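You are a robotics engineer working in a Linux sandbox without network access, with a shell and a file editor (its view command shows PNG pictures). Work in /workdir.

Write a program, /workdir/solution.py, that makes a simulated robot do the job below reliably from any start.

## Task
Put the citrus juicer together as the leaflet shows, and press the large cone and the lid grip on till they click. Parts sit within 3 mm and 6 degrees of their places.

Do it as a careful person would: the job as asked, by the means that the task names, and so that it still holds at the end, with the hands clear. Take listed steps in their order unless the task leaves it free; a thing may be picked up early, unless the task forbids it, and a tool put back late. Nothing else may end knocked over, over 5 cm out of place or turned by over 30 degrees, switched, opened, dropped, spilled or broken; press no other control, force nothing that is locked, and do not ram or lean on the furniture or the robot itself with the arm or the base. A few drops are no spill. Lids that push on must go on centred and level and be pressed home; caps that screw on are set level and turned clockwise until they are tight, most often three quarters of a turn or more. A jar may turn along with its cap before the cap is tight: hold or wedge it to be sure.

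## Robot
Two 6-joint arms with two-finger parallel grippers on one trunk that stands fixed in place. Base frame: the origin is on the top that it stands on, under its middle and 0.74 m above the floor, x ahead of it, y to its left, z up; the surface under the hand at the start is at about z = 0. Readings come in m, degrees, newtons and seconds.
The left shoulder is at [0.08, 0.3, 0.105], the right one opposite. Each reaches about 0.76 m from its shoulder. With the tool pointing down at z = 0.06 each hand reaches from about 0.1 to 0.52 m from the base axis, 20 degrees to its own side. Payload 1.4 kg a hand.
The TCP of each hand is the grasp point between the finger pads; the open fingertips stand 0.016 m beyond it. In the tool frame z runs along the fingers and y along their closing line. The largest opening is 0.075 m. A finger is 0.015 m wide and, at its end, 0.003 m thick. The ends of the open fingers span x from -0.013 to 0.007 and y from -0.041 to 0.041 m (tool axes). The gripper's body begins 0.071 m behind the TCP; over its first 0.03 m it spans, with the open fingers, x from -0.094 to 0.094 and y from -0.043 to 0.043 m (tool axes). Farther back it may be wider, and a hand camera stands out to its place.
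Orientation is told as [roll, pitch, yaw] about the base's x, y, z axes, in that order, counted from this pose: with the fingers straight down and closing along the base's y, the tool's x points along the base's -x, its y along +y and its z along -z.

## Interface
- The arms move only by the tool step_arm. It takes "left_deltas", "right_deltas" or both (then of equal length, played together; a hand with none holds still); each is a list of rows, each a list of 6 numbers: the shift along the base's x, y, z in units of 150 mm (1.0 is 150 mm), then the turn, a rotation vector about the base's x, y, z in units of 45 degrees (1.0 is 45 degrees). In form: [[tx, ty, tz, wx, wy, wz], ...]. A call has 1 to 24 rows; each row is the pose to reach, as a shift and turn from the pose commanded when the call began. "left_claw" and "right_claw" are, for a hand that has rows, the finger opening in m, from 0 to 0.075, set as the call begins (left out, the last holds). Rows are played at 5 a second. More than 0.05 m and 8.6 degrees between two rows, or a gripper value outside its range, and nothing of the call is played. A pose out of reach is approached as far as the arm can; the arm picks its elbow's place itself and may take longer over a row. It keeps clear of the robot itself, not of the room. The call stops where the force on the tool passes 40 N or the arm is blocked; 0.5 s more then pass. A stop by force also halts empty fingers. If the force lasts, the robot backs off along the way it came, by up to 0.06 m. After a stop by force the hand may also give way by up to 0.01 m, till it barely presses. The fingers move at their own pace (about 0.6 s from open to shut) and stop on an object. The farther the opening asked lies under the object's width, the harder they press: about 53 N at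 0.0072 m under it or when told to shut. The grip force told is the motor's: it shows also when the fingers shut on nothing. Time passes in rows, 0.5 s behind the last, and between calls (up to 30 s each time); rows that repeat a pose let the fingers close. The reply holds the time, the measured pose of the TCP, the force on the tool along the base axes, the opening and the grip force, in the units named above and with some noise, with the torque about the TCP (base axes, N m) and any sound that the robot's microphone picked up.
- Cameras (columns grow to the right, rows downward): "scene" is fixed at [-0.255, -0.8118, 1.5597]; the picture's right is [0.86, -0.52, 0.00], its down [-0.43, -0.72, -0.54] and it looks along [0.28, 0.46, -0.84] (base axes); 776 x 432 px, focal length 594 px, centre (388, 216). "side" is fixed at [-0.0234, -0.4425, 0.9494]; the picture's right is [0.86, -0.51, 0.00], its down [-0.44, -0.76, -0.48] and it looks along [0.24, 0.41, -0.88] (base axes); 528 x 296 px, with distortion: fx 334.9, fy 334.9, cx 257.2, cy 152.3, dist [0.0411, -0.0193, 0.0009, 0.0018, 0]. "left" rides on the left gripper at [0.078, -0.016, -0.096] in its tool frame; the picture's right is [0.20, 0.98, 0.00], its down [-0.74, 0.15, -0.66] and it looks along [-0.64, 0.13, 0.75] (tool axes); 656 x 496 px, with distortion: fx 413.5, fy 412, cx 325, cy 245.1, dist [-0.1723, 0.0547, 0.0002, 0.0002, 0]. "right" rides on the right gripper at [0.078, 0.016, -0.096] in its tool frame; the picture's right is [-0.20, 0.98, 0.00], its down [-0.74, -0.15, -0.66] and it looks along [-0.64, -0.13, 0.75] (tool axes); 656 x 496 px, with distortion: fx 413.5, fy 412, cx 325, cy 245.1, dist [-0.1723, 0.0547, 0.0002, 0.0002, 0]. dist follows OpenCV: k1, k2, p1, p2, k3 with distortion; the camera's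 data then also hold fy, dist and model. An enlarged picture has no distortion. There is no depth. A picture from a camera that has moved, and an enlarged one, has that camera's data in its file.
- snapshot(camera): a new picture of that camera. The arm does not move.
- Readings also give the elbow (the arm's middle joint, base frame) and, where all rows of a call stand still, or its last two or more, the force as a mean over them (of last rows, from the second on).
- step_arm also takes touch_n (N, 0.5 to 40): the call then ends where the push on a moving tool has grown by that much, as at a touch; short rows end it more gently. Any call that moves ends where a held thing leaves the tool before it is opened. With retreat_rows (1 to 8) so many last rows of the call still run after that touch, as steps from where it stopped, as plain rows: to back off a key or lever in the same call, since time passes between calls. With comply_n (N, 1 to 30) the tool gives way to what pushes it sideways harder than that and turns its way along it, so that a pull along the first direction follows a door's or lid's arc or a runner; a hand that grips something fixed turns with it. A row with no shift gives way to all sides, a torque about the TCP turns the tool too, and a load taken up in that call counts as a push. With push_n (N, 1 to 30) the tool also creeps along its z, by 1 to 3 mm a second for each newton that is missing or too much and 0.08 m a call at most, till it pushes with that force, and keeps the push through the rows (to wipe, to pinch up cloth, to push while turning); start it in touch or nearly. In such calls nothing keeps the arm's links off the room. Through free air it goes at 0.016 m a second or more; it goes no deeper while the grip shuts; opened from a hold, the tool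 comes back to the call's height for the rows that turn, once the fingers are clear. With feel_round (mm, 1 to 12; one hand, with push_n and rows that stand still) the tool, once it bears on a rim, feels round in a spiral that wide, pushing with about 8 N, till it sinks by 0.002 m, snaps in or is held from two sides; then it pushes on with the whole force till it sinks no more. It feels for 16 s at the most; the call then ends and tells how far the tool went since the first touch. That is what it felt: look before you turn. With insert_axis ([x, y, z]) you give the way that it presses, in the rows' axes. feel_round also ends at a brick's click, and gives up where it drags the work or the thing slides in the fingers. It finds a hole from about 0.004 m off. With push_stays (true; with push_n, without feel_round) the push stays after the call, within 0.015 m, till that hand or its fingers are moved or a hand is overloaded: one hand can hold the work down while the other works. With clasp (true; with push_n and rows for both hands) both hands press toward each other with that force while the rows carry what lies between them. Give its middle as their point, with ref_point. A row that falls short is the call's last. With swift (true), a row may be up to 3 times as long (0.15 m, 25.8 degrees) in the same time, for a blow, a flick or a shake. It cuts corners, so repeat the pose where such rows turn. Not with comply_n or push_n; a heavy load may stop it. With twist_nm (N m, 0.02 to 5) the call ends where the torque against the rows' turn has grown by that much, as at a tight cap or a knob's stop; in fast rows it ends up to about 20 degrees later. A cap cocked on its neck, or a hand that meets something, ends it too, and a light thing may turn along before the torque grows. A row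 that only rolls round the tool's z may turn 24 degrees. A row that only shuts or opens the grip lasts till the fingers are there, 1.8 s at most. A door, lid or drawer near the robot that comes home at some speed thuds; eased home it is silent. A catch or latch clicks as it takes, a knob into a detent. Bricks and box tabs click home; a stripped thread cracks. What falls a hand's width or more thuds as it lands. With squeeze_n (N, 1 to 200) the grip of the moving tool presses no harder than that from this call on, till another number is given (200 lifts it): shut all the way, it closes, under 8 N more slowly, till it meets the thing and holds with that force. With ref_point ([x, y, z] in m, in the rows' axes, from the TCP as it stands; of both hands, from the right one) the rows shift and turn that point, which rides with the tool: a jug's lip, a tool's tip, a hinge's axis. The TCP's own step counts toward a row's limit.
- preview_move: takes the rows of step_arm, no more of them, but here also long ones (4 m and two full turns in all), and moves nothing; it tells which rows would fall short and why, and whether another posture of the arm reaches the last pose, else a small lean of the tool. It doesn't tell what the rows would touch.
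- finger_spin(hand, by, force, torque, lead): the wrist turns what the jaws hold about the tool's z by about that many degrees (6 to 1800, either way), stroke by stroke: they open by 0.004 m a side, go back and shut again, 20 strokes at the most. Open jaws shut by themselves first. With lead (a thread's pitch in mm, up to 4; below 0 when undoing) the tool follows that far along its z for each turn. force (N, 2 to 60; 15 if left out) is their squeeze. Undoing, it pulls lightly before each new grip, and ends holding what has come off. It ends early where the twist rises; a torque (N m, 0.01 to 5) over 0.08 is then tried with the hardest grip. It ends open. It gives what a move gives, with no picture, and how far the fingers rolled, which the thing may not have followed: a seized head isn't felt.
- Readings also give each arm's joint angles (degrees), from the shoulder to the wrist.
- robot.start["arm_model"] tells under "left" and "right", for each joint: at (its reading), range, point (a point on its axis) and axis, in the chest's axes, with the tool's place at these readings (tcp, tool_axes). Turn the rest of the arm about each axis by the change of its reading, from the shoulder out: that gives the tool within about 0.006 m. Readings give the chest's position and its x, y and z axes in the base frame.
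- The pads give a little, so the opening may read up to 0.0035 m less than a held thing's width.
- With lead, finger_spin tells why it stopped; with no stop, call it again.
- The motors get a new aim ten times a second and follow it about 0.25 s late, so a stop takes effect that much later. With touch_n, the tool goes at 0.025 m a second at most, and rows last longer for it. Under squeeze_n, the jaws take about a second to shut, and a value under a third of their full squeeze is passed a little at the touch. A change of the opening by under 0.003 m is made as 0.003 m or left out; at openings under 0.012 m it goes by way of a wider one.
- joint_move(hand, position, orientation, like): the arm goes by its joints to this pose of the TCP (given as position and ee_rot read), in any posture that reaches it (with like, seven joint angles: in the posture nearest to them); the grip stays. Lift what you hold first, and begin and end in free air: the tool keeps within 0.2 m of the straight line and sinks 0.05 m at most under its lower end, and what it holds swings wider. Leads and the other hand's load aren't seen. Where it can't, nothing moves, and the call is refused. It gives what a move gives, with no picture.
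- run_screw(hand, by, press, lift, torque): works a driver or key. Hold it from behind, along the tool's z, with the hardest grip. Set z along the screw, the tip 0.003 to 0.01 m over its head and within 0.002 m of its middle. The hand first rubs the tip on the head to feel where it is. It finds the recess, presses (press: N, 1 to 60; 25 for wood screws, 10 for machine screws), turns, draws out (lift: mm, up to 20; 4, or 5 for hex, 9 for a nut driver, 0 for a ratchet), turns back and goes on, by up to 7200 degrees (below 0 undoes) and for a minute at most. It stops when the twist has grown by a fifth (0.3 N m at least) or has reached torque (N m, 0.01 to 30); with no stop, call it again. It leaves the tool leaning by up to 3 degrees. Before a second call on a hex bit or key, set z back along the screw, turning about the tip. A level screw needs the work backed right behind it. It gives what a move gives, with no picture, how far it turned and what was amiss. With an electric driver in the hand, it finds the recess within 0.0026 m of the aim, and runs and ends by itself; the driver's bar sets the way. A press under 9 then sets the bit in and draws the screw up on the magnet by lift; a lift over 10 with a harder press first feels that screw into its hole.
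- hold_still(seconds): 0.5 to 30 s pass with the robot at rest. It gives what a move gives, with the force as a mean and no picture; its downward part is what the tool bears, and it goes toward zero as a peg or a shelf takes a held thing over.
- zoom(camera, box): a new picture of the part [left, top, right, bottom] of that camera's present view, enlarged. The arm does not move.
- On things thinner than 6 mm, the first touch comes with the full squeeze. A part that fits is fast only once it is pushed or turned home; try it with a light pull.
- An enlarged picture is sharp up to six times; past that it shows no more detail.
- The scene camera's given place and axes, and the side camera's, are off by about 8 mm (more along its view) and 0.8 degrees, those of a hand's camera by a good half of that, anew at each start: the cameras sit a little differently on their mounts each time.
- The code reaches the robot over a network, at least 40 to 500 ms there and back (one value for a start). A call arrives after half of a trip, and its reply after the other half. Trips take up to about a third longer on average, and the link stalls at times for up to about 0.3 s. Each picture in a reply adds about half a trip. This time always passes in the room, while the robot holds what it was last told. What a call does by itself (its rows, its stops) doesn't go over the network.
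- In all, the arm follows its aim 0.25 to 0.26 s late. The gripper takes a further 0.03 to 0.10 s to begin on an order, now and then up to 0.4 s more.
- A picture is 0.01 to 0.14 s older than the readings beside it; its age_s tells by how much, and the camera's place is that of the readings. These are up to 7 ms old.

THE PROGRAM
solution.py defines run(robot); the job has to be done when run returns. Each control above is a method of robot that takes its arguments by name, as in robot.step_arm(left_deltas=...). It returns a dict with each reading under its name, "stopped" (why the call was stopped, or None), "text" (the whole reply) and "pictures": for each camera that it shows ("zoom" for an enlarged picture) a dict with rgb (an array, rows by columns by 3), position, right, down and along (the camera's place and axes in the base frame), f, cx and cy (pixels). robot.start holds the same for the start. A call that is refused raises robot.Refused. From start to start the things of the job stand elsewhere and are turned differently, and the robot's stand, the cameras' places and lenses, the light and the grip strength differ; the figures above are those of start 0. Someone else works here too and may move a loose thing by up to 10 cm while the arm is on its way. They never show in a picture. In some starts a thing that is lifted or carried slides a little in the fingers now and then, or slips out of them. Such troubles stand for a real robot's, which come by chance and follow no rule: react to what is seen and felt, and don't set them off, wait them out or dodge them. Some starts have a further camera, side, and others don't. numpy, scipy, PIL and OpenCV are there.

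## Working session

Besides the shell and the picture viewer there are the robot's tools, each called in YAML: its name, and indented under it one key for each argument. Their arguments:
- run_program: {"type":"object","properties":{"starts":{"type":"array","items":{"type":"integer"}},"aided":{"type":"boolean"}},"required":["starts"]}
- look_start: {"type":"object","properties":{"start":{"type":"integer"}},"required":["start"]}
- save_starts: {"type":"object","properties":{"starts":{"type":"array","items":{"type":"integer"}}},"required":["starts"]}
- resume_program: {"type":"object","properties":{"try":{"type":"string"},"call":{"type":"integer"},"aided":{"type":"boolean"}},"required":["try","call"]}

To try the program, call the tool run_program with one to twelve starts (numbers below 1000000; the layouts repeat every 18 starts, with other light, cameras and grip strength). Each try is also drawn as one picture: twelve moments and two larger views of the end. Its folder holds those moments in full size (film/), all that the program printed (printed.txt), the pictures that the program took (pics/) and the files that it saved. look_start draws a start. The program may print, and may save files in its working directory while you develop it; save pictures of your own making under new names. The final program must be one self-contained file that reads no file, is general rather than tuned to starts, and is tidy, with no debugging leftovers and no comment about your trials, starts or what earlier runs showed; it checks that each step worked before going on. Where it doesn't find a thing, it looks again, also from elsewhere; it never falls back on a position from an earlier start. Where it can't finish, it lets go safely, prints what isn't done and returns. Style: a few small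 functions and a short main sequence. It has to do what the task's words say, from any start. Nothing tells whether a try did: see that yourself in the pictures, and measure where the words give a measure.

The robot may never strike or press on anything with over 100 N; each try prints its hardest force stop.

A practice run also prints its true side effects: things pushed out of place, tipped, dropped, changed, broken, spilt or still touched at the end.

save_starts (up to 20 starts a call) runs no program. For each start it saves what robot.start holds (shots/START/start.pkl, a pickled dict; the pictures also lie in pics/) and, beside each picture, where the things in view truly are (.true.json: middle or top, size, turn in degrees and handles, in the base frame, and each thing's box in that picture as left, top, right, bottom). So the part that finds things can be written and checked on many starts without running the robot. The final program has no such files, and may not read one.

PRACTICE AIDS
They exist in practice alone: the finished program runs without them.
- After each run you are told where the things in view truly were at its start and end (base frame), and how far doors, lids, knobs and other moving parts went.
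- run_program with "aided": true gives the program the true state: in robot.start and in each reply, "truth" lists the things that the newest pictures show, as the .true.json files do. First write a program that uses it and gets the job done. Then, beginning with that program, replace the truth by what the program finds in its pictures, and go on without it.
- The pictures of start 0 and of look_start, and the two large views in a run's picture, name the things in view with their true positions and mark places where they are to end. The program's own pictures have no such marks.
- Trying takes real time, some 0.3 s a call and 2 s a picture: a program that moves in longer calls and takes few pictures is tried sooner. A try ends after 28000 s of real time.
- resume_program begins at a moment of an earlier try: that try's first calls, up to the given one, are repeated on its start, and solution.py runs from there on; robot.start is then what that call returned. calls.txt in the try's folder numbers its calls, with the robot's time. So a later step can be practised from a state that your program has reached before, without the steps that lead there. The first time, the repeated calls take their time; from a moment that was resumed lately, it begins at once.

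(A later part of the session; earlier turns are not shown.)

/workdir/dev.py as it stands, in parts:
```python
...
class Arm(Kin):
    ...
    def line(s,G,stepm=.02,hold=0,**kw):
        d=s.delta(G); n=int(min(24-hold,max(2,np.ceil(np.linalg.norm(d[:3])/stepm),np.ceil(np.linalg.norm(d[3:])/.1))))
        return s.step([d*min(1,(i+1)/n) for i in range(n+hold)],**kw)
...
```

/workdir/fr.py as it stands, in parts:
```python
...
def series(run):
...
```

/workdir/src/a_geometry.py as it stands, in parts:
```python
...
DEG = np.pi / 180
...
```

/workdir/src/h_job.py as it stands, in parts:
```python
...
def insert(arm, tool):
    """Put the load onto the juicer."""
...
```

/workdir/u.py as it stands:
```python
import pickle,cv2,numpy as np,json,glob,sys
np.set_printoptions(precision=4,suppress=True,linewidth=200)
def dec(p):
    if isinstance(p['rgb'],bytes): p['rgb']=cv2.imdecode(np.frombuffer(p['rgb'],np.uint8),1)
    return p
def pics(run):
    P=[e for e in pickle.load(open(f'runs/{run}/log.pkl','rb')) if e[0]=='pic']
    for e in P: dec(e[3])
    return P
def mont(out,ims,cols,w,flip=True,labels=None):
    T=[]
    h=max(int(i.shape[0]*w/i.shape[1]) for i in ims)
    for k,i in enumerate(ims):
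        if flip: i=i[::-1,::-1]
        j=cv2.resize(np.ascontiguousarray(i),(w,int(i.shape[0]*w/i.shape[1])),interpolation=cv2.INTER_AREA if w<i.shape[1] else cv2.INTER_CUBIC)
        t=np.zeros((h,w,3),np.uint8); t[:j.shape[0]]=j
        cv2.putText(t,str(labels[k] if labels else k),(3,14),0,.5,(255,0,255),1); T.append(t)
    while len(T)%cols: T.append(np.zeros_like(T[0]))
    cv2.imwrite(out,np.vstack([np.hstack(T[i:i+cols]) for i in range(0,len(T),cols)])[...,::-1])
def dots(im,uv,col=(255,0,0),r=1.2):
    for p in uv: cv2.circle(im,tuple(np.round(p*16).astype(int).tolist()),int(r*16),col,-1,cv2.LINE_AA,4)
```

```bash
cd /workdir; cat src/g_*.py src/h_*.py; cat devfoot.py; cat part.sh lg.sh show.py
```

```text
# ---------------------------------------------------------------- finding the parts

TILE = np.column_stack(grid(np.arange(-.05, .05, .003), np.arange(-.05, .05, .003), [0]))
TABLE = np.column_stack(grid(np.arange(.1, .61, .1), np.arange(-.6, .71, .1), [BOARD / 2]))
LOOKOUT = np.radians([0, -20, 100, 84, 90, 0])


def rests(shape, fallen):
    """The poses in which a shape may be lying."""
    tilts = [0, 15 * DEG] + shape.tilts() if fallen else [0]
    return [shape.resting(tilt, bearing) for tilt in tilts
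            for bearing in np.arange(0, 360 if .1 < tilt < 3 else 1, 20) * DEG]


def sightings(view, shape, fallen):
    """The poses on the table at which a shape best matches a view."""
    probes = shape.middle(np.eye(4)) + .6 * shape.radius * np.array([X, Y, -X, -Y, 0 * X])
    found = []
    for centre in TABLE[view.frames(TABLE + probes[-1], .05)]:
        places = centre + TILE
        places = places[view.tinted(shape, view.project(places[:, None] + probes)).mean(1) > .4]
        if len(places) and view.shows(shape.sample(pose(shift=places.mean(0)))).mean() > .4:
            for rest in rests(shape, fallen):
                scores = view.matches(shape, pose(shift=places.mean(0)) @ rest, places - places.mean(0))
                found += [(scores[i], pose(shift=places[i]) @ rest) for i in peaks(scores, places, .012, 2)]
    return [at for _, at in sorted(found, key=lambda sighting: -sighting[0])[:8 if fallen else 4]]


def rivals(cell, part, at):
    """The parts that are thought to be where this part would be."""
    return [p for p in [cell.base, *cell.steps, cell.holder] if p.known and p is not part and p.carrier is None
            and norm(p.middle() - part.shape.middle(at)) < .6 * (p.shape.radius + part.shape.radius)]


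def detect(eye, views, part, fallen):
    """Seek a part on the table, and take the best fit that has its colour and no better explanation."""
    cell, shape, fits = eye.cell, part.shape, []
    for view in views:
        eye.aim(view, part)
        for guess in sightings(view, shape, fallen or bool(shape.tint)):
            found = fit(view, shape, guess, view.along(shape, guess, .006, .025))
            overlap, upright = view.overlap(shape, found.at), 1 + .1 * np.digitize(found.at[2, 2], (.9, .99))
            if (found.score > shape.sure + .08 and overlap > .4 and view.shows(shape.sample(found.at)).mean() > .6
                    and all(p.trust < found.score for p in rivals(cell, part, found.at))):
                fits.append(((found.score * overlap) ** 3 * found.edges * upright, found))
    if fits:
        found = max(fits, key=lambda rated: rated[0])[1]
        for rival in rivals(cell, part, found.at):
            rival.forget()
        part.local, part.trust = found.at, found.score
        part.unsettle(.1, .3, keep=0)
        eye.absorb(part, found)
        part.lies_at(*(0, .0005, .2 * DEG) if part is cell.base else (BOARD / 2, .004))


def scan(eye, wanted=(), fallen=False):
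    """Look over the table. Measure the parts that are known, and seek the wanted ones that are not."""
    cell = eye.cell
    strips = [np.column_stack(grid([.1, .58], [y - .2, y + .2], [0, .05])) for y in (-.38, -.1, .18, .46)]
    views = [eye.picture(points) for points in ([None] if eye.carrier else strips)]
    for view, part in itertools.product(views, [cell.base, *cell.steps, cell.holder]):
        if eye.carrier and part.known and part.carrier is None and part.shape is not HOLDER:
            eye.aim(view, part)
            if view.shows(part.sample()).mean() > .8:
                eye.measure(view, part)
    for part in sorted(wanted, key=lambda p: -p.shape.sure):
        if not part.known:
            detect(eye, views, part, fallen)


def seek(cell, wanted):
    """Look for parts from one place after another till they are found."""
    for fallen, heading, arm in itertools.product((False, True), (-20, 30, 0, -55), cell.arms):
        if not all(part.known for part in wanted):
            scan(cell.scene, wanted, fallen)
        if all(part.known for part in wanted):
            return
        park(cell.other(arm))
        travel(arm, arm.turned(LOOKOUT, heading * DEG))
        scan(arm.eye, wanted, fallen)
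    for part in wanted:
        if not part.known:
            raise Setback(f'the {part.name} is nowhere to be seen')


def examine(cell, part):
    """Look closely at a part on the table, and find out anew how it lies and how it is turned."""
    eye = inspect(cell, part, distance=.2 + 1.5 * part.shape.size)
    if part is cell.shaft:
        eye.find_turn(part, 60 * DEG)
        return
    view, fallen = eye.picture(eye.surround(part, .015)), part.place()[2, 2] < .9
    part.forget()
    detect(eye, [view], part, fallen)
    if not part.known:
        scan(eye, [part])
        raise Setback(f'the {part.name} is not where it was')
    if part is cell.jug:
        cell.handle.local = np.eye(4)
        eye.find_turn(cell.handle, 360 * DEG)


def survey(cell):
    """Raise the hands, find all parts, and learn on the way how the arms and cameras are off."""
    for arm in cell.arms:
        arm.glide(pose(shift=arm.place()[:3, 3] * [1, 1, 0] + .2 * Z) @ pointing(0, 22 * DEG), .02)
        arm.eye.look(arm.fingers)
    for arm in cell.arms:
        park(arm)
        arm.eye.look(arm.fingers)
    wanted = [cell.base, cell.holder, *cell.steps[1:]]
    scan(cell.scene, wanted)
    seek(cell, [cell.base])
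    for arm in cell.arms[::-1]:
        park(cell.other(arm))
        for aside in (-30 * DEG, 30 * DEG):
            view_from(arm, cell.base.sample(), cell.base, slope=45 * DEG + aside / 3, aside=aside)
            arm.eye.look(cell.base)
            scan(arm.eye, wanted)
        arm.eye.find_turn(cell.socket, 60 * DEG)
    seek(cell, wanted)
    cell.shaft.local, cell.holder.shape = cell.holder.place(), HOLDER
    cell.shaft.unsettle(.005, 3 * DEG)
    examine(cell, cell.jug)


# ---------------------------------------------------------------- the job

def spins(part):
    return np.arange(0, 360, 15) * DEG if not part.shape.keyed else np.arange(30, 360, 60) * DEG


def seat(cell, part):
    """The pose at which a part belongs."""
    turned = cell.socket.place() if part is cell.shaft else cell.base.place()
    return pose(shift=cell.base.place()[:3, 3] - turned[:3, 3]) @ turned @ pose(shift=part.design.seat * Z)


def on_base(cell, part):
    """The part's pose in the base's frame."""
    return inv(cell.base.place()) @ part.place()


def pick_rise(part):
    return part.shape.height - part.design.pinch[1] + .025


def place_rise(cell, part):
    return max(on_base(cell, p)[2, 3] + p.shape.height for p in cell.stack) + .015 - part.design.seat


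def plan(cell, part):
    """The arm, and its tool poses to take a part and to seat it."""
    options = []
    for arm in cell.arms:
        takes = ratings(Room(arm, [part], alone=True), part, part.place(), pick_rise(part), spins(part))
        seats = ratings(Room(arm, cell.stack, [part], True), part, seat(cell, part), place_rise(cell, part), spins(part))
        rating = np.minimum(takes[0], seats[0]) + .2 * takes[0] * seats[0]
        k = rating.argmax()
        options.append((rating[k], arm, takes[1][k], seats[1][k]))
    return max(options, key=lambda option: option[0])


def follow(arm, part):
    """Look at a part on the way to it, and make sure that it is still there."""
    before = part.middle()
    if not arm.eye.look(part, reach=.03):
        part.forget()
        raise Setback(f'the {part.name} is not where it was')
    if norm(part.middle() - before) > .02:
        raise Setback(f'the {part.name} has been moved')


def pick(arm, part, tool):
    """Take a part with the tool at this pose, and lift it."""
    grasp, rise = inv(part.place()) @ tool, pick_rise(part)
    travel(arm, arm.solve(raised(tool, rise))[0], span(part))
    follow(arm, part)
    arm.settle(raised(part.place() @ grasp, rise - .012), .003)
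    follow(arm, part)
    arm.glide(raised(part.place() @ grasp, .005), .008)
    arm.eye.look(part)
    arm.settle(part.place() @ grasp, .001)
    arm.grip(0, squeeze_n=SQUEEZE.get(part.name, 200))
    if abs(arm.opening + .001 - part.design.pinch[2]) > .004:
        raise Setback(f'the fingers missed the {part.name}')
    part.hand_to(arm)
    arm.load = part
    part.unsettle(.002, 2 * DEG)
    arm.glide(raised(arm.place(), rise), .008)
    arm.eye.look(part, reach=.01)


SQUEEZE = {'small cone': 15, 'large cone': 200}


def over_seat(arm, height, tool=None):
    """The tool pose that holds the load on its host's axis, at a height over the base's foot."""
    cell, part = arm.cell, arm.load
    host, base, at = cell.host(part).place(), cell.base.place(), (arm.place() if tool is None else tool) @ part.local
    axis = base[:3, 2]
    point = host[:3, 3] + host[:3, 2] * (height - (host[:3, 3] - base[:3, 3]) @ axis)
    at = changed(at, np.r_[point - at[:3, 3], turn_between(at[:3, 2], axis)])
    if part.shape.keyed:
        at = at @ pose(Z * ((change(at, host)[3:] @ axis + 30 * DEG) % (60 * DEG) - 30 * DEG))
    return at @ inv(part.local)


def watch(cell, part):
    """Measure a part and its host with both cameras. Tells whether one of them shows the part."""
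    return any([arm.eye.look(cell.host(part), part, reach=.005) for arm in cell.arms])


def line_up(arm):
    """Hold the load just over its host."""
    for gap, within in ((.006, .0015), (.004, .0008)):
        arm.load.unsettle(.001, DEG)
        watch(arm.cell, arm.load)
        arm.settle(over_seat(arm, arm.load.design.entry + gap), within)


def wiggle(arm, height):
    """Lead the load round its axis in widening circles while it bears on its host."""
    turn = np.linspace(0, 6 * np.pi, 24)
    rounds = np.c_[np.cos(turn), np.sin(turn), 0 * turn] * np.interp(turn, [0, 16, 19], [0, .0035, 0])[:, None]
    arm.trace(pose(shift=rounds) @ over_seat(arm, height - .006))


def lower(arm):
    """Lower the load along its host's axis as far as it goes easily. Tells the height reached."""
    cell, part, tried = arm.cell, arm.load, False
    while True:
        before = on_base(cell, part)[2, 3]
        arm.glide(over_seat(arm, max(before - .014, part.design.seat - .007)), .003)
        height = on_base(cell, part)[2, 3]
        if before - height < .003:
            if tried or height < part.design.seat + .002:
                return height
            wiggle(arm, height)
        tried = before - height < .003


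def press(arm):
    """Press the load down, harder and harder, till it clicks."""
    cell, tool, clicks = arm.cell, arm.place(), arm.cell.clicks
    for force in range(10, 45, 4):
        with contextlib.suppress(Setback):
            arm.bear_down(raised(tool, arm.place()[2, 3] - tool[2, 3]), force)
        if cell.clicks > clicks or not arm.load:
            break
    arm.relax()


def release(arm, carrier, rise):
    part, arm.load = arm.load, None
    part.hand_to(carrier)
    arm.grip(span(part))
    part.unsettle(.002, 2 * DEG)
    arm.glide(raised(arm.place(), rise), .008)


def insert(arm, tool):
    """Put the load onto the juicer."""
    cell, part, design = arm.cell, arm.load, arm.load.design
    travel(arm, arm.solve(over_seat(arm, design.seat + place_rise(cell, part), tool))[0])
    points = np.vstack([apply(p.place(), p.shape.skin[::len(p.shape.skin) // 60]) for p in (part, cell.host(part))])
    view_from(cell.other(arm), points, part, slope=25 * DEG, distance=.3)
    cell.other(arm).eye.look(max(cell.stack, key=lambda p: p.shape.radius * (not p.shape.clear)), reach=.02)
    part.unsettle(.004, 5 * DEG)
    watch(cell, part)
    clicks = cell.clicks
    for _ in range(3):
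        line_up(arm)
        height = lower(arm)
        if height < max(design.entry - .01, design.seat + .003):
            break
        arm.glide(over_seat(arm, design.entry + .01), .006)
    watch(cell, part)
    if design.click and cell.clicks == clicks:
        press(arm)
        watch(cell, part)
    cell.stack.append(part)
    arm.relax()
    release(arm, cell.base, max(pick_rise(part), .185 - design.seat - design.pinch[1]))
    watch(cell, part)


def run(robot):
    cell = Cell(robot)
    survey(cell)
    for part in cell.steps:
        for _ in range(3):
            try:
                if not part.known:
                    seek(cell, [part])
                examine(cell, part)
                rating, arm, take, put = plan(cell, part)
                if rating < .1:
                    return
                park(cell.other(arm))
                pick(arm, part, take)
                insert(arm, put)
                break
            except Setback as setback:
                print(setback)
                for arm in cell.arms:
                    if arm.load:
                        raise
                    arm.grip(min(arm.opening + .02, WIDEST))
                    arm.glide(raised(arm.place(), .03 * (arm.place()[2, 3] < .15)))
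        else:
            return
    for arm in cell.arms:
        park(arm)




# ======== development only
import pickle, time, traceback
LOG = []; TRUTH = {}; OUT = []
TNAME = {'motor base': 'juicer motor base', 'drive shaft': 'drive shaft', 'jug': 'juice jug', 'collar': 'green collar', 'strainer': 'white strainer', 'pulp disc': 'pulp disc', 'small cone': 'small cone', 'large cone': 'large cone', 'lid': 'juicer lid', 'lid grip': 'lid grip'}
def say(*a): OUT.append(' '.join(str(x) for x in a))
def mm(v): return np.round(np.asarray(v) * 1e3, 1)
def dg(v): return np.round(np.asarray(v) / DEG, 1)
def truepose(t):
    at = pose(Z * t['yaw'] * DEG, t['centre'])
    return at @ pose(shift=[-.019 * ('jug' in t['name']), 0, -t['size'][2] / 2])
def wrap(owner, name, after=None, before=None):
    get = globals().get if owner is None else lambda n: getattr(owner, n)
    old = get(name)
    if old is None: return
    def new(*a, **k):
        if before: before(*a, **k)
        r = old(*a, **k)
        if after: after(r, *a, **k)
        return r
    if owner is None: globals()[name] = new
    else: setattr(owner, name, new)
NCALL = [0]; NOW = [0]; PIC = [None, -1]
def _call(r, cell, control, **k):
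    NCALL[0] += 1; NOW[0] = r.get('t', NOW[0])
    for t in r.get('truth') or []: TRUTH[t['name']] = dict(t, call=NCALL[0])
    LOG.append(('call', NCALL[0], control, k, {n: v for n, v in r.items() if n != 'pictures'}))
    if control != 'zoom':
        ex = [l for l in r['text'].split('\n') if l and not l.startswith(('t:', 'left_', 'right_', 'chest', 'left joints', 'right joints', 'truth'))]
        side = 'left' if 'left_deltas' in k or k.get('hand') == 'left' else 'right'; arm = cell.arms[side == 'right']
        rel = ''
        if arm.load and cell.base.known and norm((arm.load.place() - cell.base.place())[:2, 3]) < .03:
            l = inv(cell.base.place()) @ arm.load.place(); rel = f'load {mm(l[:3,3])} {dg(l[:2,2])}'
        say(f"#{NCALL[0]} t{NOW[0]:.0f} {side[0]} n{len(k.get(side+'_deltas',[]))}", mm(arm.place()[:3, 3]), 'F', np.round(r[side + '_wrist_force']).astype(int), 'w', mm(arm.opening), rel, ex or '')
wrap(Cell, 'call', _call)
def _picture(v, eye, *a):
    PIC[1] += 1; v.n = PIC[1]; arm = eye.carrier or eye.cell.arms[0]
    LOG.append(('pic', PIC[1], eye.name, dict(jpg=cv2.imencode('.jpg', v.rgb, [cv2.IMWRITE_JPEG_QUALITY, 92, cv2.IMWRITE_JPEG_SAMPLING_FACTOR, cv2.IMWRITE_JPEG_SAMPLING_FACTOR_444])[1].tobytes(), at=v.at, f=v.f, centre=v.centre, call=NCALL[0], tool=arm.place(), opening=arm.opening, joints=[a.joints for a in eye.cell.arms], truth={n: t for n, t in TRUTH.items() if n in TNAME.values()})))
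wrap(Eye, 'picture', _picture)
_fit = fit
class Fit2(Fit): pass
def fit(view, *a):
    f = Fit2(*_fit(view, *a)); f.view = view; f.blockers = view.blockers; return f
_absorb = Eye.absorb
def absorb(self, part, found):
    v = found.view; guess = part.place(); doubt = self.doubt(part)
    uv = v.edges(part.shape, found.at).uv
    LOG.append(('fit', v.n, part.name, dict(score=found.score, at=found.at, guess=guess, cam=v.at.copy(), uv=uv.astype(np.float32), cov=found.cov, doubt=doubt, carrier=getattr(part.carrier, 'side', getattr(part.carrier, 'name', None)),
        blockers=[(next((n for n, s in SHAPES.items() if s is b), None), at) for b, at in found.blockers])))
    inn = v.at[:3, :3].T @ (part.shape.middle(found.at) - part.middle())
    ok = _absorb(self, part, found); t = TRUTH.get(TNAME.get(part.name.replace('holder', 'drive shaft'))); b = TRUTH.get('juicer motor base'); err = ''
    if t and t['call'] >= NCALL[0] - 3:
        tm = np.array(t['centre']) - (pose(Z * t['yaw'] * DEG)[:3, 0] * .019 if 'jug' in t['name'] else 0)
        err = f"err {mm(part.middle() - tm)} tilt {dg(angle_between(part.place()[:3,2], Z))}/{t['tilt']}"
        if b and norm((tm - b['centre'])[:2]) < .03: err += f" true {mm(tm - b['centre'] + Z * (.0375 - part.shape.height / 2))}"
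    if t and part.shape.keyed or part.name in ('socket', 'handle'):
        t = t or (b if part.name == 'socket' else TRUTH.get('juice jug'))
        if t: err += f" yaw {dg(np.arctan2(*part.place()[1::-1, 0]))}/{t['yaw']}"
    say(f"   p{v.n} {self.name[0]} {part.name}: {'ok' if ok else 'NO'} {found.score:.2f} n{len(uv)} inn {mm(inn)} {dg(angle_between(found.at[:3,2], guess[:3,2]))} sd {mm(np.sqrt(np.diag(doubt)[:3].max()))}", err)
    return ok
Eye.absorb = absorb
SHAPES = {n: s for n, s in list(globals().items()) if isinstance(s, (Shape, Solid))} | {'F0': FINGERS[0], 'F1': FINGERS[1]} | {f'H{i}': h for i, h in enumerate(HAND)}
for _n in ('pick', 'insert', 'survey', 'set_down', 'seek', 'examine', 'press', 'release', 'check', 'wiggle', 'lower', 'line_up'):
    wrap(None, _n, before=lambda *a, _n=_n, **k: say('==', _n, *[getattr(x, 'name', getattr(x, 'side', '')) for x in a]))
_init = Setback.__init__
def _setback(self, *a): say('!! SETBACK', *a); _init(self, *a)
Setback.__init__ = _setback
def _plan(r, cell, part): say('== plan', part.name, round(r[0], 2), r[1].side, 'tilts', dg(np.arccos(-r[2][2, 2])), dg(np.arccos(-r[3][2, 2])))
wrap(None, 'plan', _plan)
wrap(None, 'detect', lambda r, eye, views, part, fallen: say('   detect', eye.name, part.name, fallen, part.known and round(part.trust, 2)))
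_run = run
def run(robot):
    np.set_printoptions(precision=4, suppress=True, linewidth=200)
    for t in robot.start.get('truth') or []: TRUTH[t['name']] = dict(t, call=0)
    LOG.append(('start', {k: v for k, v in robot.start.items() if k != 'pictures'}))
    try: _run(robot)
    except Exception: say(traceback.format_exc())
    finally:
        pickle.dump(LOG, open('log.pkl', 'wb')); open('out.txt', 'w').write('\n'.join(OUT))
        print('\n'.join(l for l in OUT if l.startswith(('!!', 'Trace')))[-900:]); print('calls', NCALL[0], 't', NOW[0], 'cpu', round(time.process_time()))
#!/bin/sh
# part.sh run "part name" [grep -v] : log of one part from its insert on (FROM=pick to start earlier)
f=$(ls -d runs/$1*)/out.txt
awk -v p="$2" -v from="${FROM:-insert}" '/^== pick/{on=index($0,p)>0; if(on&&from=="pick")go=1; if(!on)go=0} /^== examine/{go=0} on&&/^== insert/{go=1} /^Traceback/{exit} go' $f | grep -Ev "${3:-^$}" | sed -E "s/stopped in row ([0-9]+) \((left|right) hand\): /STOP\1 /; s/; the commanded pose is now the measured one//g; s/\. /  /g; s/ +/ /g; s/\[ /[/g; s/ \]/]/g; s/ n[0-9]+ inn/ inn/; s/ sd [0-9.]+//" | cut -c1-${W:-150}
#!/bin/sh
# lg.sh run from to [grep-v]
sed -n "$2,$3p" runs/$1*/out.txt | grep -Ev "${4:-^$}" | sed -E "s/stopped in row ([0-9]+) \((left|right) hand\): /STOP\1 /; s/the force on the tool changed by as much as was asked[^[]*/touch /; s/; the commanded pose is now the measured one//g; s/(left|right)_claw': (0\.[0-9]{1,4})[0-9]*/claw \2/; s/\. /  /g; s/ +/ /g; s/\[ /[/g; s/ \]/]/g" | cut -c1-${W:-170}
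# show.py run cols width pics...  -> v/a.png with fits drawn
from u import *
def load(run): return pickle.load(open(glob.glob(f'runs/{run}*/log.pkl')[0],'rb'))
def rgb(p): return cv2.imdecode(np.frombuffer(p['jpg'],np.uint8),1)
if __name__=='__main__':
    L=load(sys.argv[1]); P={e[1]:e for e in L if e[0]=='pic'}; ims=[]; lab=[]
    for a in sys.argv[4:]:
        i=int(a.rstrip('r')); im=rgb(P[i][3]); im=(255*(im/max(np.percentile(im,99),60)).clip(0,1)**.7).astype(np.uint8); t=f'{i}{P[i][2][0]}'
        for e in L:
            if e[0]=='fit' and e[1]==i and a[-1]!='r': dots(im,e[3]['uv'].clip(-50,2000),(255,0,0),1.3); t+=f" {e[2][:5]} {e[3]['score']:.2f}"
        ims.append(im); lab.append(t)
    mont('v/a.png',ims,int(sys.argv[2]),int(sys.argv[3]),labels=lab)
```

```bash
cd /workdir; cat fr.py; cat t15.py; ls runs; cat t10.py; cat ed.py; cat u.py
```

```text
import sys,pickle,glob
exec(''.join(open(f).read() for f in sorted(glob.glob('src/[a-e]_*.py'))))
np.set_printoptions(precision=2,suppress=True,linewidth=200)
def series(run):
    L=pickle.load(open(glob.glob(f'runs/{run}*/log.pkl')[0],'rb')); st=L[0][1]; out=[]
    ch={s:Chain(st,s) for s in('left','right')}
    def rd(r,s):
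        at=pose(Rotation.from_euler('xyz',r[s+'_ee_rot'],degrees=True).as_rotvec(),r[s+'_position'])@pointing(0,0)
        return at,ch[s].solve(at,np.radians(r[s+'_joint angles'])[JOINTS])[0]
    cmd={s:rd(st,s)[0] for s in ch}; q={s:rd(st,s)[1] for s in ch}; qc=dict(q)
    for e in L:
        if e[0]!='call' or e[2]=='zoom': continue
        k,r=e[3],e[4]
        for s in ch:
            at,qn=rd(r,s)
            if s+'_deltas' in k:
                rows=np.array(k[s+'_deltas'])*np.repeat([.15,45*DEG],3)
                new=changed(cmd[s],rows[-1])
                if r['stopped']: new=at
                c=ch[s].solve(new,qn)[0]
                out.append(dict(n=e[1],s=s,c0=qc[s],c1=c,q0=q[s],q1=qn,rows=len(rows),stop=r['stopped'],t=r['t'],k=k,F=r[s+'_wrist_force'],text=r['text']))
                cmd[s],qc[s]=new,c
            q[s]=qn
    return out
if __name__=='__main__':
  for o in series(sys.argv[1])[int(sys.argv[2]):int(sys.argv[3])]:
    print(o['n'],o['s'][0],o['rows'],'dc',(o['c1']-o['c0'])/DEG,'dq',(o['q1']-o['q0'])/DEG,'d0',(o['c0']-o['q0'])/DEG,'d1',(o['c1']-o['q1'])/DEG,'STOP' if o['stop'] else '')
from fr import *
import re
def data(run):
    txt=open(f'runs/{run}/out.txt').read().split('\n'); free={}; ok=True; load={}; cur=None
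    W={'jug':2.5,'strainer':1,'lid':1}
    for l in txt:
        if l.startswith('== pick'): name=' '.join(l.split()[3:]); ok=True; cur=None
        if l.startswith('== insert'): cur=(l.split()[2],W.get(name,.2))
        if l.startswith(('== lower','== press')): ok=False
        if l.startswith(('== examine','== seek')): ok=True; cur=None
        m=re.match(r'#(\d+)',l)
        if m and ok: free[int(m[1])]=cur
    L=pickle.load(open(f'runs/{run}/log.pkl','rb')); ch={s:Chain(L[0][1],s) for s in('left','right')}; out=[]
    for o in series(run):
        if o['n'] in free and not o['stop'] and o['s']+'_claw' not in o['k']:
            at,ax,pt=ch[o['s']].forward(o['q1']); c=free[o['n']]
            o['lever']=np.cross(ax,at[:3,3]+.011*at[:3,2]-pt)@Z; o['W']=c[1] if c and c[0]==o['s'] else 0
            o['wl']=np.cross(ax,at[:3,3]-.12*at[:3,2]-pt)@Z
            rows=np.array(o['k'][o['s']+'_deltas'])*np.repeat([.15,45*DEG],3); o['speed']=norm(rows[-1,:3]-rows[-2,:3]) if len(rows)>1 else 0
            o['run']=run; out.append(o)
    return out
if __name__=='__main__':
  D=sum((data(r) for r in sys.argv[1:]),[]); pickle.dump(D,open('/tmp/D.pkl','wb'))
  for j in range(6):
    for sg in (1,-1):
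        line=f'j{j+1}{"+-"[sg<0]}'
        for lo,hi in ((.15,.5),(.5,1.5),(1.5,5),(5,200)):
            v=np.array([(o['c1']-o['q1'])[j]-o['lever'][j]*o['W']/STIFFNESS[j] for o in D if lo<sg*(o['q1']-o['q0'])[j]/DEG<hi])/DEG
            line+=f'   {np.median(v):5.2f} ±{np.std(v):.2f} ({len(v):3d})'
        print(line)
002_start11
003_start16
004_start10
004_start13
005_start28
006_start12
006_start15
006_start7
007_start15
008_start12
009_start12
010_start12
010_start15
011_start13
011_start15
012_start15
013_start15
014_start18
014_start19
014_start21
014_start22
014_start23
014_start24
014_start26
014_start27
014_start32
014_start34
015_start13
015_start15
016_start13
016_start15
017_start13
017_start15
import pickle,glob,sys,time,json
exec(''.join(open(f).read() for f in sorted(glob.glob('src/[a-h]_*.py'))))
exec(open('devfoot.py').read().split('def wrap')[0])
np.set_printoptions(precision=2,suppress=True,linewidth=200)
def world(n):
    st=pickle.load(open(f'shots/{n}/start.pkl','rb')); T={}
    for f in glob.glob(f'shots/{n}/pics/*.true.json'):
        d=json.load(open(f)); d=d if isinstance(d,list) else d.get('things',d)
        for o in d: T[o['name']]=o
    class R: start=st
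    cell=Cell(R)
    for p in [cell.base,*cell.steps]:
        t=T[TNAME[p.name]]; p.local=truepose(t)
        if t['tilt']>25: p.local=pose(shift=np.r_[t['centre'][:2],0])@p.shape.resting(t['tilt']*DEG,t['yaw']*DEG)
    cell.handle.local=np.eye(4); cell.holder.shape=HOLDER; cell.holder.local=cell.shaft.place()
    return cell
if __name__=='__main__':
  for n in map(int,sys.argv[1:]):
    cell=world(n); out=[]; t0=time.time()
    for part in cell.steps:
        r,arm,take,put=plan(cell,part)
        out.append(f"{part.name.split()[0][:5]} {arm.side[0]}{r:.1f} {np.degrees(np.arccos(-take[2,2])):.0f}" if r>.25 else f'{part.name.upper()}!{r:.1f}')
        part.local=seat(cell,part); cell.stack.append(part)
    print(n,cell.base.place()[:2,3],' | '.join(out),round(time.time()-t0))
def sub(f,*pairs):
    import glob
    f=glob.glob(f'/workdir/src/{f}_*.py')[0] if len(f)==1 else f
    s=open(f).read()
    for a,b in pairs:
        assert s.count(a)==1,(f,s.count(a),a); s=s.replace(a,b)
    open(f,'w').write(s)
import pickle,cv2,numpy as np,json,glob,sys
np.set_printoptions(precision=4,suppress=True,linewidth=200)
def dec(p):
    if isinstance(p['rgb'],bytes): p['rgb']=cv2.imdecode(np.frombuffer(p['rgb'],np.uint8),1)
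    return p
def pics(run):
    P=[e for e in pickle.load(open(f'runs/{run}/log.pkl','rb')) if e[0]=='pic']
    for e in P: dec(e[3])
    return P
def mont(out,ims,cols,w,flip=True,labels=None):
    T=[]
    h=max(int(i.shape[0]*w/i.shape[1]) for i in ims)
    for k,i in enumerate(ims):
        if flip: i=i[::-1,::-1]
        j=cv2.resize(np.ascontiguousarray(i),(w,int(i.shape[0]*w/i.shape[1])),interpolation=cv2.INTER_AREA if w<i.shape[1] else cv2.INTER_CUBIC)
        t=np.zeros((h,w,3),np.uint8); t[:j.shape[0]]=j
        cv2.putText(t,str(labels[k] if labels else k),(3,14),0,.5,(255,0,255),1); T.append(t)
    while len(T)%cols: T.append(np.zeros_like(T[0]))
    cv2.imwrite(out,np.vstack([np.hstack(T[i:i+cols]) for i in range(0,len(T),cols)])[...,::-1])
def dots(im,uv,col=(255,0,0),r=1.2):
    for p in uv: cv2.circle(im,tuple(np.round(p*16).astype(int).tolist()),int(r*16),col,-1,cv2.LINE_AA,4)
```

```bash
cd /workdir; cat > /tmp/a.py <<'E'
import sys; sys.path.insert(0,'/workdir')
from fr import *
S=series('010_start15')
print(len(S))
for o in S[:75]:
    print(o['n'],o['s'][0],o['rows'],' '.join(f'{v:5.2f}' for v in (o['c1']-o['c0'])/DEG),'|',' '.join(f'{v:5.2f}' for v in (o['c1']-o['q1'])/DEG),'STOP' if o['stop'] else '')
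E
python /tmp/a.py
```

```text
332
1 l 12 -0.61 -22.59 13.84 -21.94  0.71 -0.81 | -0.45 -0.71  0.82 -1.40  0.64 -0.48 
1 r 12 -0.54 -23.41 14.92 -22.71  0.52 -0.75 | -0.35 -0.97  1.20 -1.52  0.34 -0.66 
2 l 1 -1.24 -0.23  0.37  1.15  0.92 -0.69 | -0.52 -0.94  0.79 -0.06  0.63 -0.85 
2 r 1  0.92  0.30  0.35  0.82  0.74 -1.30 |  0.27 -0.62  0.77 -0.38  0.65 -0.91 
3 l 2 -0.60  0.53  0.53  1.65  0.67 -1.00 | -0.50 -0.35  1.00  0.48  0.42 -0.85 
3 r 2  1.00 -0.05  0.94  1.50 -1.77 -0.65 |  0.32 -0.68  0.48  0.85 -0.50 -0.70 
4 l 4  1.05 -0.00 -2.74 -2.23  1.36 -0.20 |  0.32 -0.31 -0.49 -1.29  1.08 -0.38 
4 r 4 -0.91  2.03 -2.13 -2.78  0.03  1.76 | -0.32  0.78 -1.21 -0.91 -0.35  0.50 
5 l 1 -2.01 -1.48  1.88  1.94 -2.66 -0.20 | -0.37 -0.94  0.80  0.46 -0.87 -0.57 
5 r 1 -1.12 -0.26  0.29  1.12  1.02  0.46 | -0.64  0.48 -0.85  0.30  0.45  0.34 
6 l 2  2.13 -0.40  0.86 -1.27 -0.31  1.12 |  0.24 -0.84  0.39 -0.66 -0.90  0.37 
6 r 2 -0.81 -0.05  1.73  0.66  0.95 -1.36 | -0.52  0.49  0.74  0.64  0.54 -0.55 
7 l 4  0.16  0.27 -1.11 -0.10  0.14  0.87 |  0.40 -0.57 -0.74 -0.75 -0.29  0.63 
7 r 4 -0.92 -1.59 -1.08 -1.72 -1.13  0.11 | -0.50 -1.01 -0.47 -0.94 -0.42 -0.31 
8 l 1  1.53 -0.35  1.47 -0.97 -0.13  0.89 |  0.27 -0.93  0.64 -0.94 -0.39  0.67 
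8 r 1  1.83 -0.44  1.61  0.19  1.33 -1.58 |  0.52 -1.05  0.94 -0.73  0.66 -0.66 
9 l 2  0.62 -0.18 -0.87 -0.15 -1.56  0.05 |  0.20 -0.68 -0.35 -0.59 -0.94  0.38 
9 r 2 -2.51  0.38  0.79 -0.56  0.99  2.00 | -0.36 -0.75  0.79 -1.06  0.61  0.93 
10 l 4 -0.63  0.08  1.56 -0.31  2.57 -1.67 | -0.17 -0.55  0.34 -0.59  0.75 -0.72 
10 r 4  0.70 -1.19 -1.96  2.65 -1.77  0.37 |  0.06 -0.86 -1.41  1.23 -0.74  0.52 
11 l 1  0.65  1.66 -0.80 -0.90 -0.05  0.28 |  0.23  0.98 -0.38 -0.73  0.52 -0.40 
11 r 1  1.85  2.50  0.00 -2.95 -1.15 -0.76 |  0.43  0.84 -1.02 -0.94 -0.49 -0.05 
12 l 10 -0.00  0.00 -0.00  0.00 -0.00 -0.00 |  0.23  0.90 -0.34 -0.60  0.52 -0.40 
12 r 10  0.00 -0.00  0.00 -0.00 -0.00 -0.00 |  0.34  0.85 -1.03 -0.53 -0.52 -0.13 
13 l 2  0.49 -0.53  1.87  1.97  0.77  0.66 |  0.37  0.44  0.19  1.25  0.87  0.22 
13 r 2  0.25 -1.80  2.07  2.32  1.29  0.37 |  0.44 -0.89  0.89  0.99  0.38  0.29 
14 l 4 -0.81  0.45 -1.00 -3.02 -1.82  0.12 | -0.22  0.81 -0.81 -0.69 -0.79  0.28 
14 r 4 -1.77 -0.42 -0.64  0.67  1.24  1.56 | -0.48 -1.02  0.25  0.86  0.65  0.74 
15 l 1 -1.14 -2.72 -0.02  2.25  1.11 -0.78 | -0.32 -1.29 -0.75  0.77  0.29 -0.37 
15 r 1  2.42 -0.01 -1.96 -1.16 -1.54 -1.95 |  0.43 -0.97 -0.39 -0.36 -0.37 -0.59 
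16 l 2  0.00  1.59  0.17 -1.22 -2.26  0.17 | -0.37  0.39 -0.53 -0.59 -1.05 -0.34 
16 r 2  0.26  2.20 -1.25  1.03  1.08  2.28 |  0.31  0.52 -0.82  0.46  0.55  0.82 
17 l 4 -0.18  0.25 -0.56 -0.55  2.11 -0.84 | -0.40  0.47 -0.53 -1.03  0.89 -0.43 
17 r 4  0.20 -1.59  1.70 -1.78 -1.65 -0.55 |  0.49 -0.79  0.34 -0.66 -0.51  0.07 
18 l 1 -0.09  0.52 -0.46 -0.30 -1.78 -0.98 | -0.44  0.57 -0.79 -0.91 -0.86 -0.86 
18 r 1  0.95  2.49 -1.18 -1.24  2.17 -2.04 |  0.44  1.14 -0.53 -0.85  0.79 -1.00 
19 l 2  1.50  0.78 -0.10  2.89  1.79  1.60 |  0.33  0.84 -0.86  1.06  0.64  0.65 
19 r 2 -1.80 -1.84  2.01  1.44 -1.57 -0.17 | -0.51 -0.60  0.26  0.92 -0.73 -0.51 
20 l 4 -0.70 -0.26 -1.13  0.45 -2.40 -0.36 | -0.09  0.37 -0.79  0.60 -0.62  0.18 
20 r 4 -0.16 -0.31 -1.42 -1.40  1.42  1.47 | -0.33 -0.95 -0.89 -0.51  0.63  0.64 
21 l 1 -0.30 -1.28  0.35 -1.80 -0.61  0.26 | -0.31 -0.87 -0.24 -0.86 -0.53  0.41 
21 r 1 -0.17 -0.90  0.41 -1.05 -1.39  0.21 | -0.39 -0.91 -0.58 -1.01 -0.49  0.59 
22 l 2 -0.41 -1.06  0.91  2.35  2.47  1.16 | -0.35 -0.81  0.54  0.82  0.98  0.93 
22 r 2 -1.41 -0.92 -1.25  1.39 -0.38 -1.61 | -0.53 -1.18 -0.71  0.41 -0.67 -0.72 
23 l 10 -0.00  0.00 -0.00  0.00 -0.00 -0.00 | -0.30 -0.77  0.45  0.67  0.90  0.63 
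23 r 10  0.00  0.00 -0.00  0.00 -0.00  0.00 | -0.48 -0.90 -0.72  0.44 -0.48 -0.42 
24 l 4  0.07  1.27  0.31  0.48 -0.05 -2.42 | -0.29  0.37  0.26  0.99  0.55 -0.70 
24 r 4  2.10  2.32 -0.24 -0.69 -0.02  1.97 |  0.41  0.88 -0.68 -0.39 -0.30  0.43 
25 l 1  1.16  0.42  1.23 -1.77  0.89  1.86 |  0.29  0.79  0.18 -0.46  0.66  0.50 
25 r 1 -0.86 -1.84  1.85  1.38 -0.98 -1.53 | -0.23 -0.85  0.47  1.06 -0.66 -0.74 
26 l 2 -1.08  1.11 -2.12 -1.52 -0.94  1.19 | -0.32  0.68 -1.06 -0.75 -0.11  0.69 
26 r 2 -1.39 -0.26 -1.08 -0.69 -1.18 -0.82 | -0.41 -0.97 -0.72  0.13 -0.71 -0.69 
27 l 4  0.84 -1.00  0.72  0.43  0.48  1.01 |  0.22 -0.21 -0.30 -0.18  0.23  0.74 
27 r 4  1.39  2.74 -0.17  0.98  2.59  1.31 |  0.53  0.87 -0.43  0.77  0.84  0.76 
28 l 1 -1.98  2.05 -1.04  2.15 -1.74 -2.44 | -0.37  0.66 -0.90  0.82 -0.87 -0.75 
28 r 1 -2.21 -0.06 -1.01 -0.18 -0.00  0.13 | -0.49  0.77 -1.28  0.68  0.43  0.54 
29 l 2  1.19 -0.31 -0.47 -1.69  2.08  2.58 |  0.52  0.42 -0.87 -0.93  0.94  0.94 
29 r 2  0.10 -1.91 -0.46  0.30 -0.22  0.04 | -0.33 -0.96 -1.04  0.90  0.35  0.62 
30 l 4 -1.11  0.86  2.03  1.93 -2.18 -2.60 | -0.29  0.62  0.83  0.78 -0.48 -0.60 
30 r 4  1.39  0.23  2.28 -0.03 -0.76 -1.76 |  0.54 -0.70  0.51  0.86 -0.18 -0.55 
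31 l 1 -0.70 -2.28 -1.45 -2.51  1.96  1.16 | -0.55 -0.83 -0.70 -0.98  0.74  0.50 
31 r 1  0.10 -0.03 -2.44 -0.01 -0.54 -0.94 |  0.48 -0.68 -0.89  0.67 -0.61 -0.71 
32 l 2  1.53 -0.96 -1.01 -0.90 -1.74 -2.02 |  0.44 -0.92 -0.90 -0.96 -0.68 -0.94 
32 r 2  0.13  2.27  2.36 -2.43  0.14  2.46 |  0.35  0.90  0.34 -1.05 -0.49  0.78 
33 l 4  0.33  2.41  1.17  0.69  0.40  2.70 |  0.36  0.53  0.45 -0.28 -0.28  0.54 
33 r 4  0.38 -1.80 -0.85  1.38 -1.28  0.98 |  0.44 -0.84 -0.59  0.57 -0.62  0.64 
34 l 10 -0.00 -0.00  0.00 -0.00 -0.00 -0.00 |  0.34  0.54  0.42 -0.25 -0.24  0.44 
34 r 10  0.00  0.00 -0.00  0.00  0.00 -0.00 |  0.37 -0.86 -0.51  0.51 -0.71  0.50 
35 l 1 -0.00 -0.99 -1.97  1.72 -0.29 -2.13 |  0.36 -0.33 -1.48  1.17 -0.43 -0.80 
35 r 1 -1.55 -0.47  1.76 -0.18  2.03  1.06 | -0.55 -0.99  0.65  0.51  0.68  0.80 
36 l 2  1.12 -1.44  0.79  0.23 -1.44  0.52 |  0.35 -1.17 -0.39  0.40 -0.78 -0.13 
36 r 2 -0.46  2.86 -0.98 -0.03 -2.63 -2.65 | -0.56  0.56 -0.10  0.14 -0.87 -1.02 
37 l 4 -0.13  0.38  2.27 -2.02 -0.11  1.88 |  0.20 -0.64  1.20 -1.25 -0.64  0.60 
37 r 4  1.24 -2.50  1.01 -0.71  1.84  2.52 |  0.34 -0.95  0.57 -0.29  0.40  0.51 
38 l 1 -2.15  2.35 -1.42  0.20  1.90 -2.40 | -0.34  1.03 -0.45 -0.28  0.70 -0.83 
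```

```bash
cd /workdir; cat > /tmp/a.py <<'E'
import sys; sys.path.insert(0,'/workdir')
from fr import *
S=series('010_start15')
img=np.full((6*150,1200,3),255,np.uint8)
for j in range(6):
  for k,s in enumerate(('left','right')):
    D=[o for o in S if o['s']==s and not o['stop'] and abs((o['q1']-o['q0'])[j])>.15*DEG]
    q=np.array([o['q1'][j] for o in D])/DEG; d=np.array([(o['c1']-o['q1'])[j] for o in D])/DEG; m=np.array([(o['q1']-o['q0'])[j] for o in D])/DEG
    rows=np.array([o['rows'] for o in D])
    lo,hi=np.percentile(q,[3,97])
    for a,b,c in zip(q,d,m):
        cv2.circle(img,(int(600*k+20+560*(a-lo)/(hi-lo)),int(150*j+75-50*b)),2,(0,0,255) if c>0 else (255,0,0),-1)
    cv2.line(img,(0,150*j),(1200,150*j),(0,0,0)); cv2.putText(img,f'j{j+1} {s} {lo:.1f}..{hi:.1f}',(600*k+5,150*j+80),0,.4,(0,0,0))
    best=[]
    for P in np.geomspace(.3,30,600):
        A=np.c_[np.sign(m),np.ones(len(m)),np.cos(2*np.pi*q/P),np.sin(2*np.pi*q/P),np.sign(m)*np.cos(2*np.pi*q/P),np.sign(m)*np.sin(2*np.pi*q/P)]
        c=np.linalg.lstsq(A,d,rcond=None)[0]; best.append((np.std(d-A@c),P,c))
    A=np.c_[np.sign(m),np.ones(len(m))]; c=np.linalg.lstsq(A,d,rcond=None)[0]
    b=min(best,key=lambda t:t[0]); print(j+1,s,len(D),'plain',c,round(np.std(d-A@c),2),'periodic',round(b[0],2),round(b[1],2),b[2])
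cv2.imwrite('v/a.png',img)
E
python /tmp/a.py
```

```text
1 left 135 plain [0.36 0.01] 0.13 periodic 0.13 0.3 [ 0.36  0.01  0.    0.04 -0.03 -0.  ]
1 right 136 plain [0.39 0.  ] 0.15 periodic 0.14 0.51 [ 0.4   0.   -0.   -0.02  0.05 -0.03]
2 left 81 plain [ 0.82 -0.14] 0.29 periodic 0.27 0.88 [ 0.82 -0.15  0.1  -0.07  0.05 -0.07]
2 right 88 plain [ 0.83 -0.09] 0.19 periodic 0.17 0.77 [ 0.82 -0.09 -0.02 -0.1  -0.    0.01]
3 left 85 plain [ 0.71 -0.14] 0.31 periodic 0.29 30.0 [-0.69  1.48 -1.68  0.37  1.23 -0.75]
3 right 107 plain [ 0.61 -0.19] 0.41 periodic 0.39 0.58 [ 0.63 -0.17 -0.    0.16 -0.01  0.15]
4 left 106 plain [0.73 0.03] 0.36 periodic 0.35 0.4 [ 0.72  0.04 -0.09 -0.08  0.07 -0.08]
4 right 101 plain [ 0.66 -0.08] 0.59 periodic 0.54 11.74 [ 0.15  0.07  0.07 -0.26  0.32  0.59]
5 left 117 plain [0.7  0.05] 0.21 periodic 0.21 0.89 [ 0.7   0.05  0.07  0.01 -0.03  0.  ]
5 right 127 plain [0.57 0.05] 0.19 periodic 0.18 0.65 [ 0.57  0.05 -0.    0.06  0.05 -0.03]
6 left 117 plain [ 0.63 -0.02] 0.22 periodic 0.21 0.4 [ 0.62 -0.02  0.03  0.05 -0.05  0.05]
6 right 119 plain [0.64 0.02] 0.2 periodic 0.19 0.82 [ 0.64  0.02  0.02  0.   -0.07  0.03]
```

View /workdir/v/a.png

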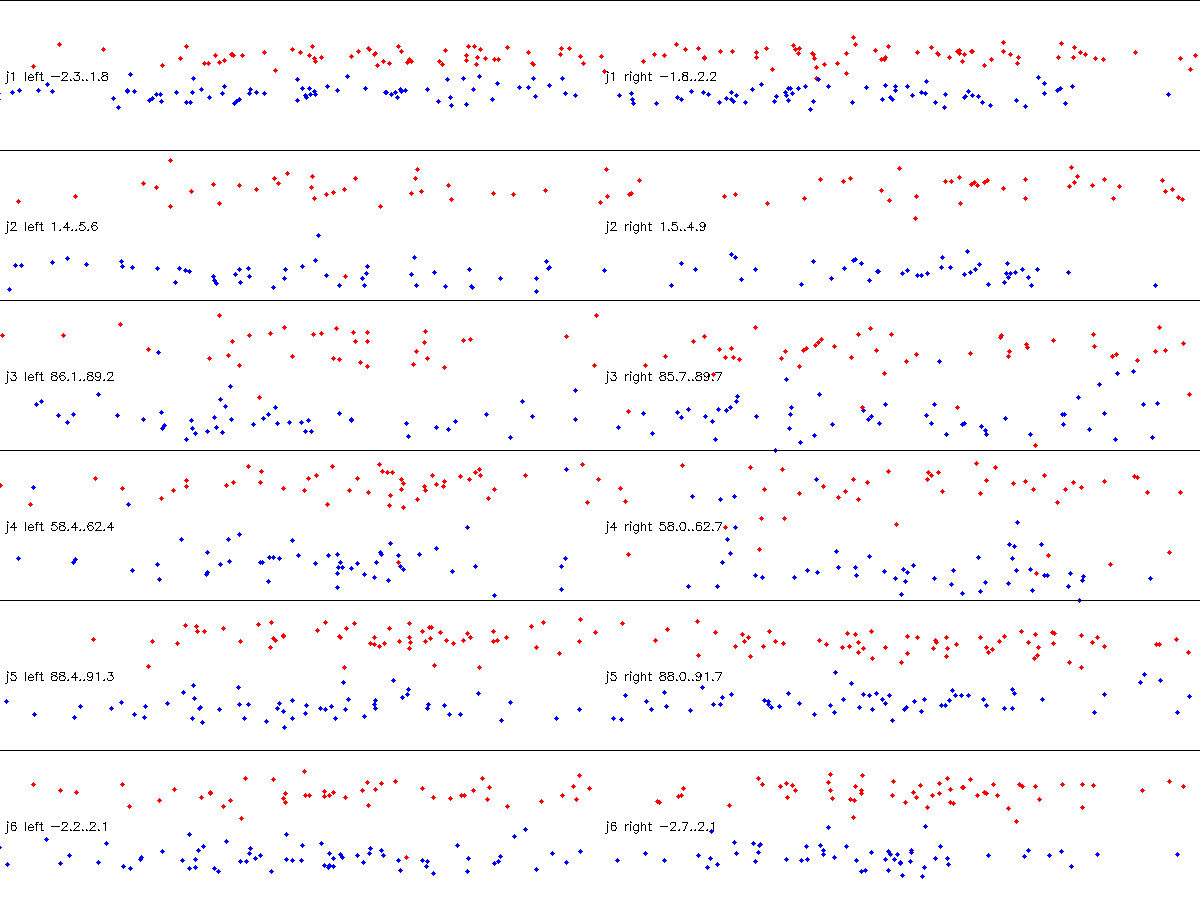

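```bash
cd /workdir; cat > /tmp/a.py <<'E'
import sys; sys.path.insert(0,'/workdir')
from fr import *
for run in ('010_start15','010_start12'):
  S=series(run)
  print(run,len(S))
  sm=[i for i,o in enumerate(S) if abs(o['c1']-o['c0']).max()<.35*DEG and abs(o['c1']-o['c0']).max()>.01*DEG and o['s']=='left']
  print(len(sm),sm[:3],sm[-3:])
S=series('010_start15')
sm=[o for o in S if abs(o['c1']-o['c0']).max()<.35*DEG and abs(o['c1']-o['c0']).max()>.01*DEG and o['s']=='left']
for o in sm[:40]:
    print(o['n'],o['rows'],' '.join(f'{v:5.2f}' for v in (o['c1']-o['c0'])/DEG),'|',' '.join(f'{v:5.2f}' for v in (o['q1']-o['q0'])/DEG),'|',' '.join(f'{v:5.2f}' for v in (o['c1']-o['q1'])/DEG))
print(S[100]['text'])
E
python /tmp/a.py
```

```text
010_start15 332
0 [] []
010_start12 332
0 [] []
t: 70.7
left_position: [0.4216, 0.3103, 0.1893]
left_ee_rot: [0.4, -28.9, 1.4]
left_wrist_force: [-0.9, -0.3, -1.8]
left_torque: [0.0, 0.08, 0.04]
left_grip_width: 0.075
left_grasp_force: 0.1
left_joint angles: [-1.4, 3.7, 0.0, 88.1, 59.3, 90.4, 0.0]
left_elbow: [0.097, 0.3008, 0.3679]
right_position: [0.4293, -0.2985, 0.2036]
right_ee_rot: [0.3, -32.0, 0.1]
right_wrist_force: [-4.2, 0.2, -3.3]
right_torque: [0.04, -0.08, -0.01]
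right_grip_width: 0.075
right_grasp_force: 0.0
right_joint angles: [0.1, 3.2, 0.0, 86.3, 58.5, 89.7, 0.0]
right_elbow: [0.095, -0.3001, 0.369]
left joints allow a turn about the tool's z of: [120.0, -120.0]
right joints allow a turn about the tool's z of: [120.0, -120.0]
chest position: [0.0, 0.0, 0.1048]
chest axes: [[1.0, 0.0, 0.0], [0.0, 1.0, 0.0], [0.0, 0.0, 1.0]]
```

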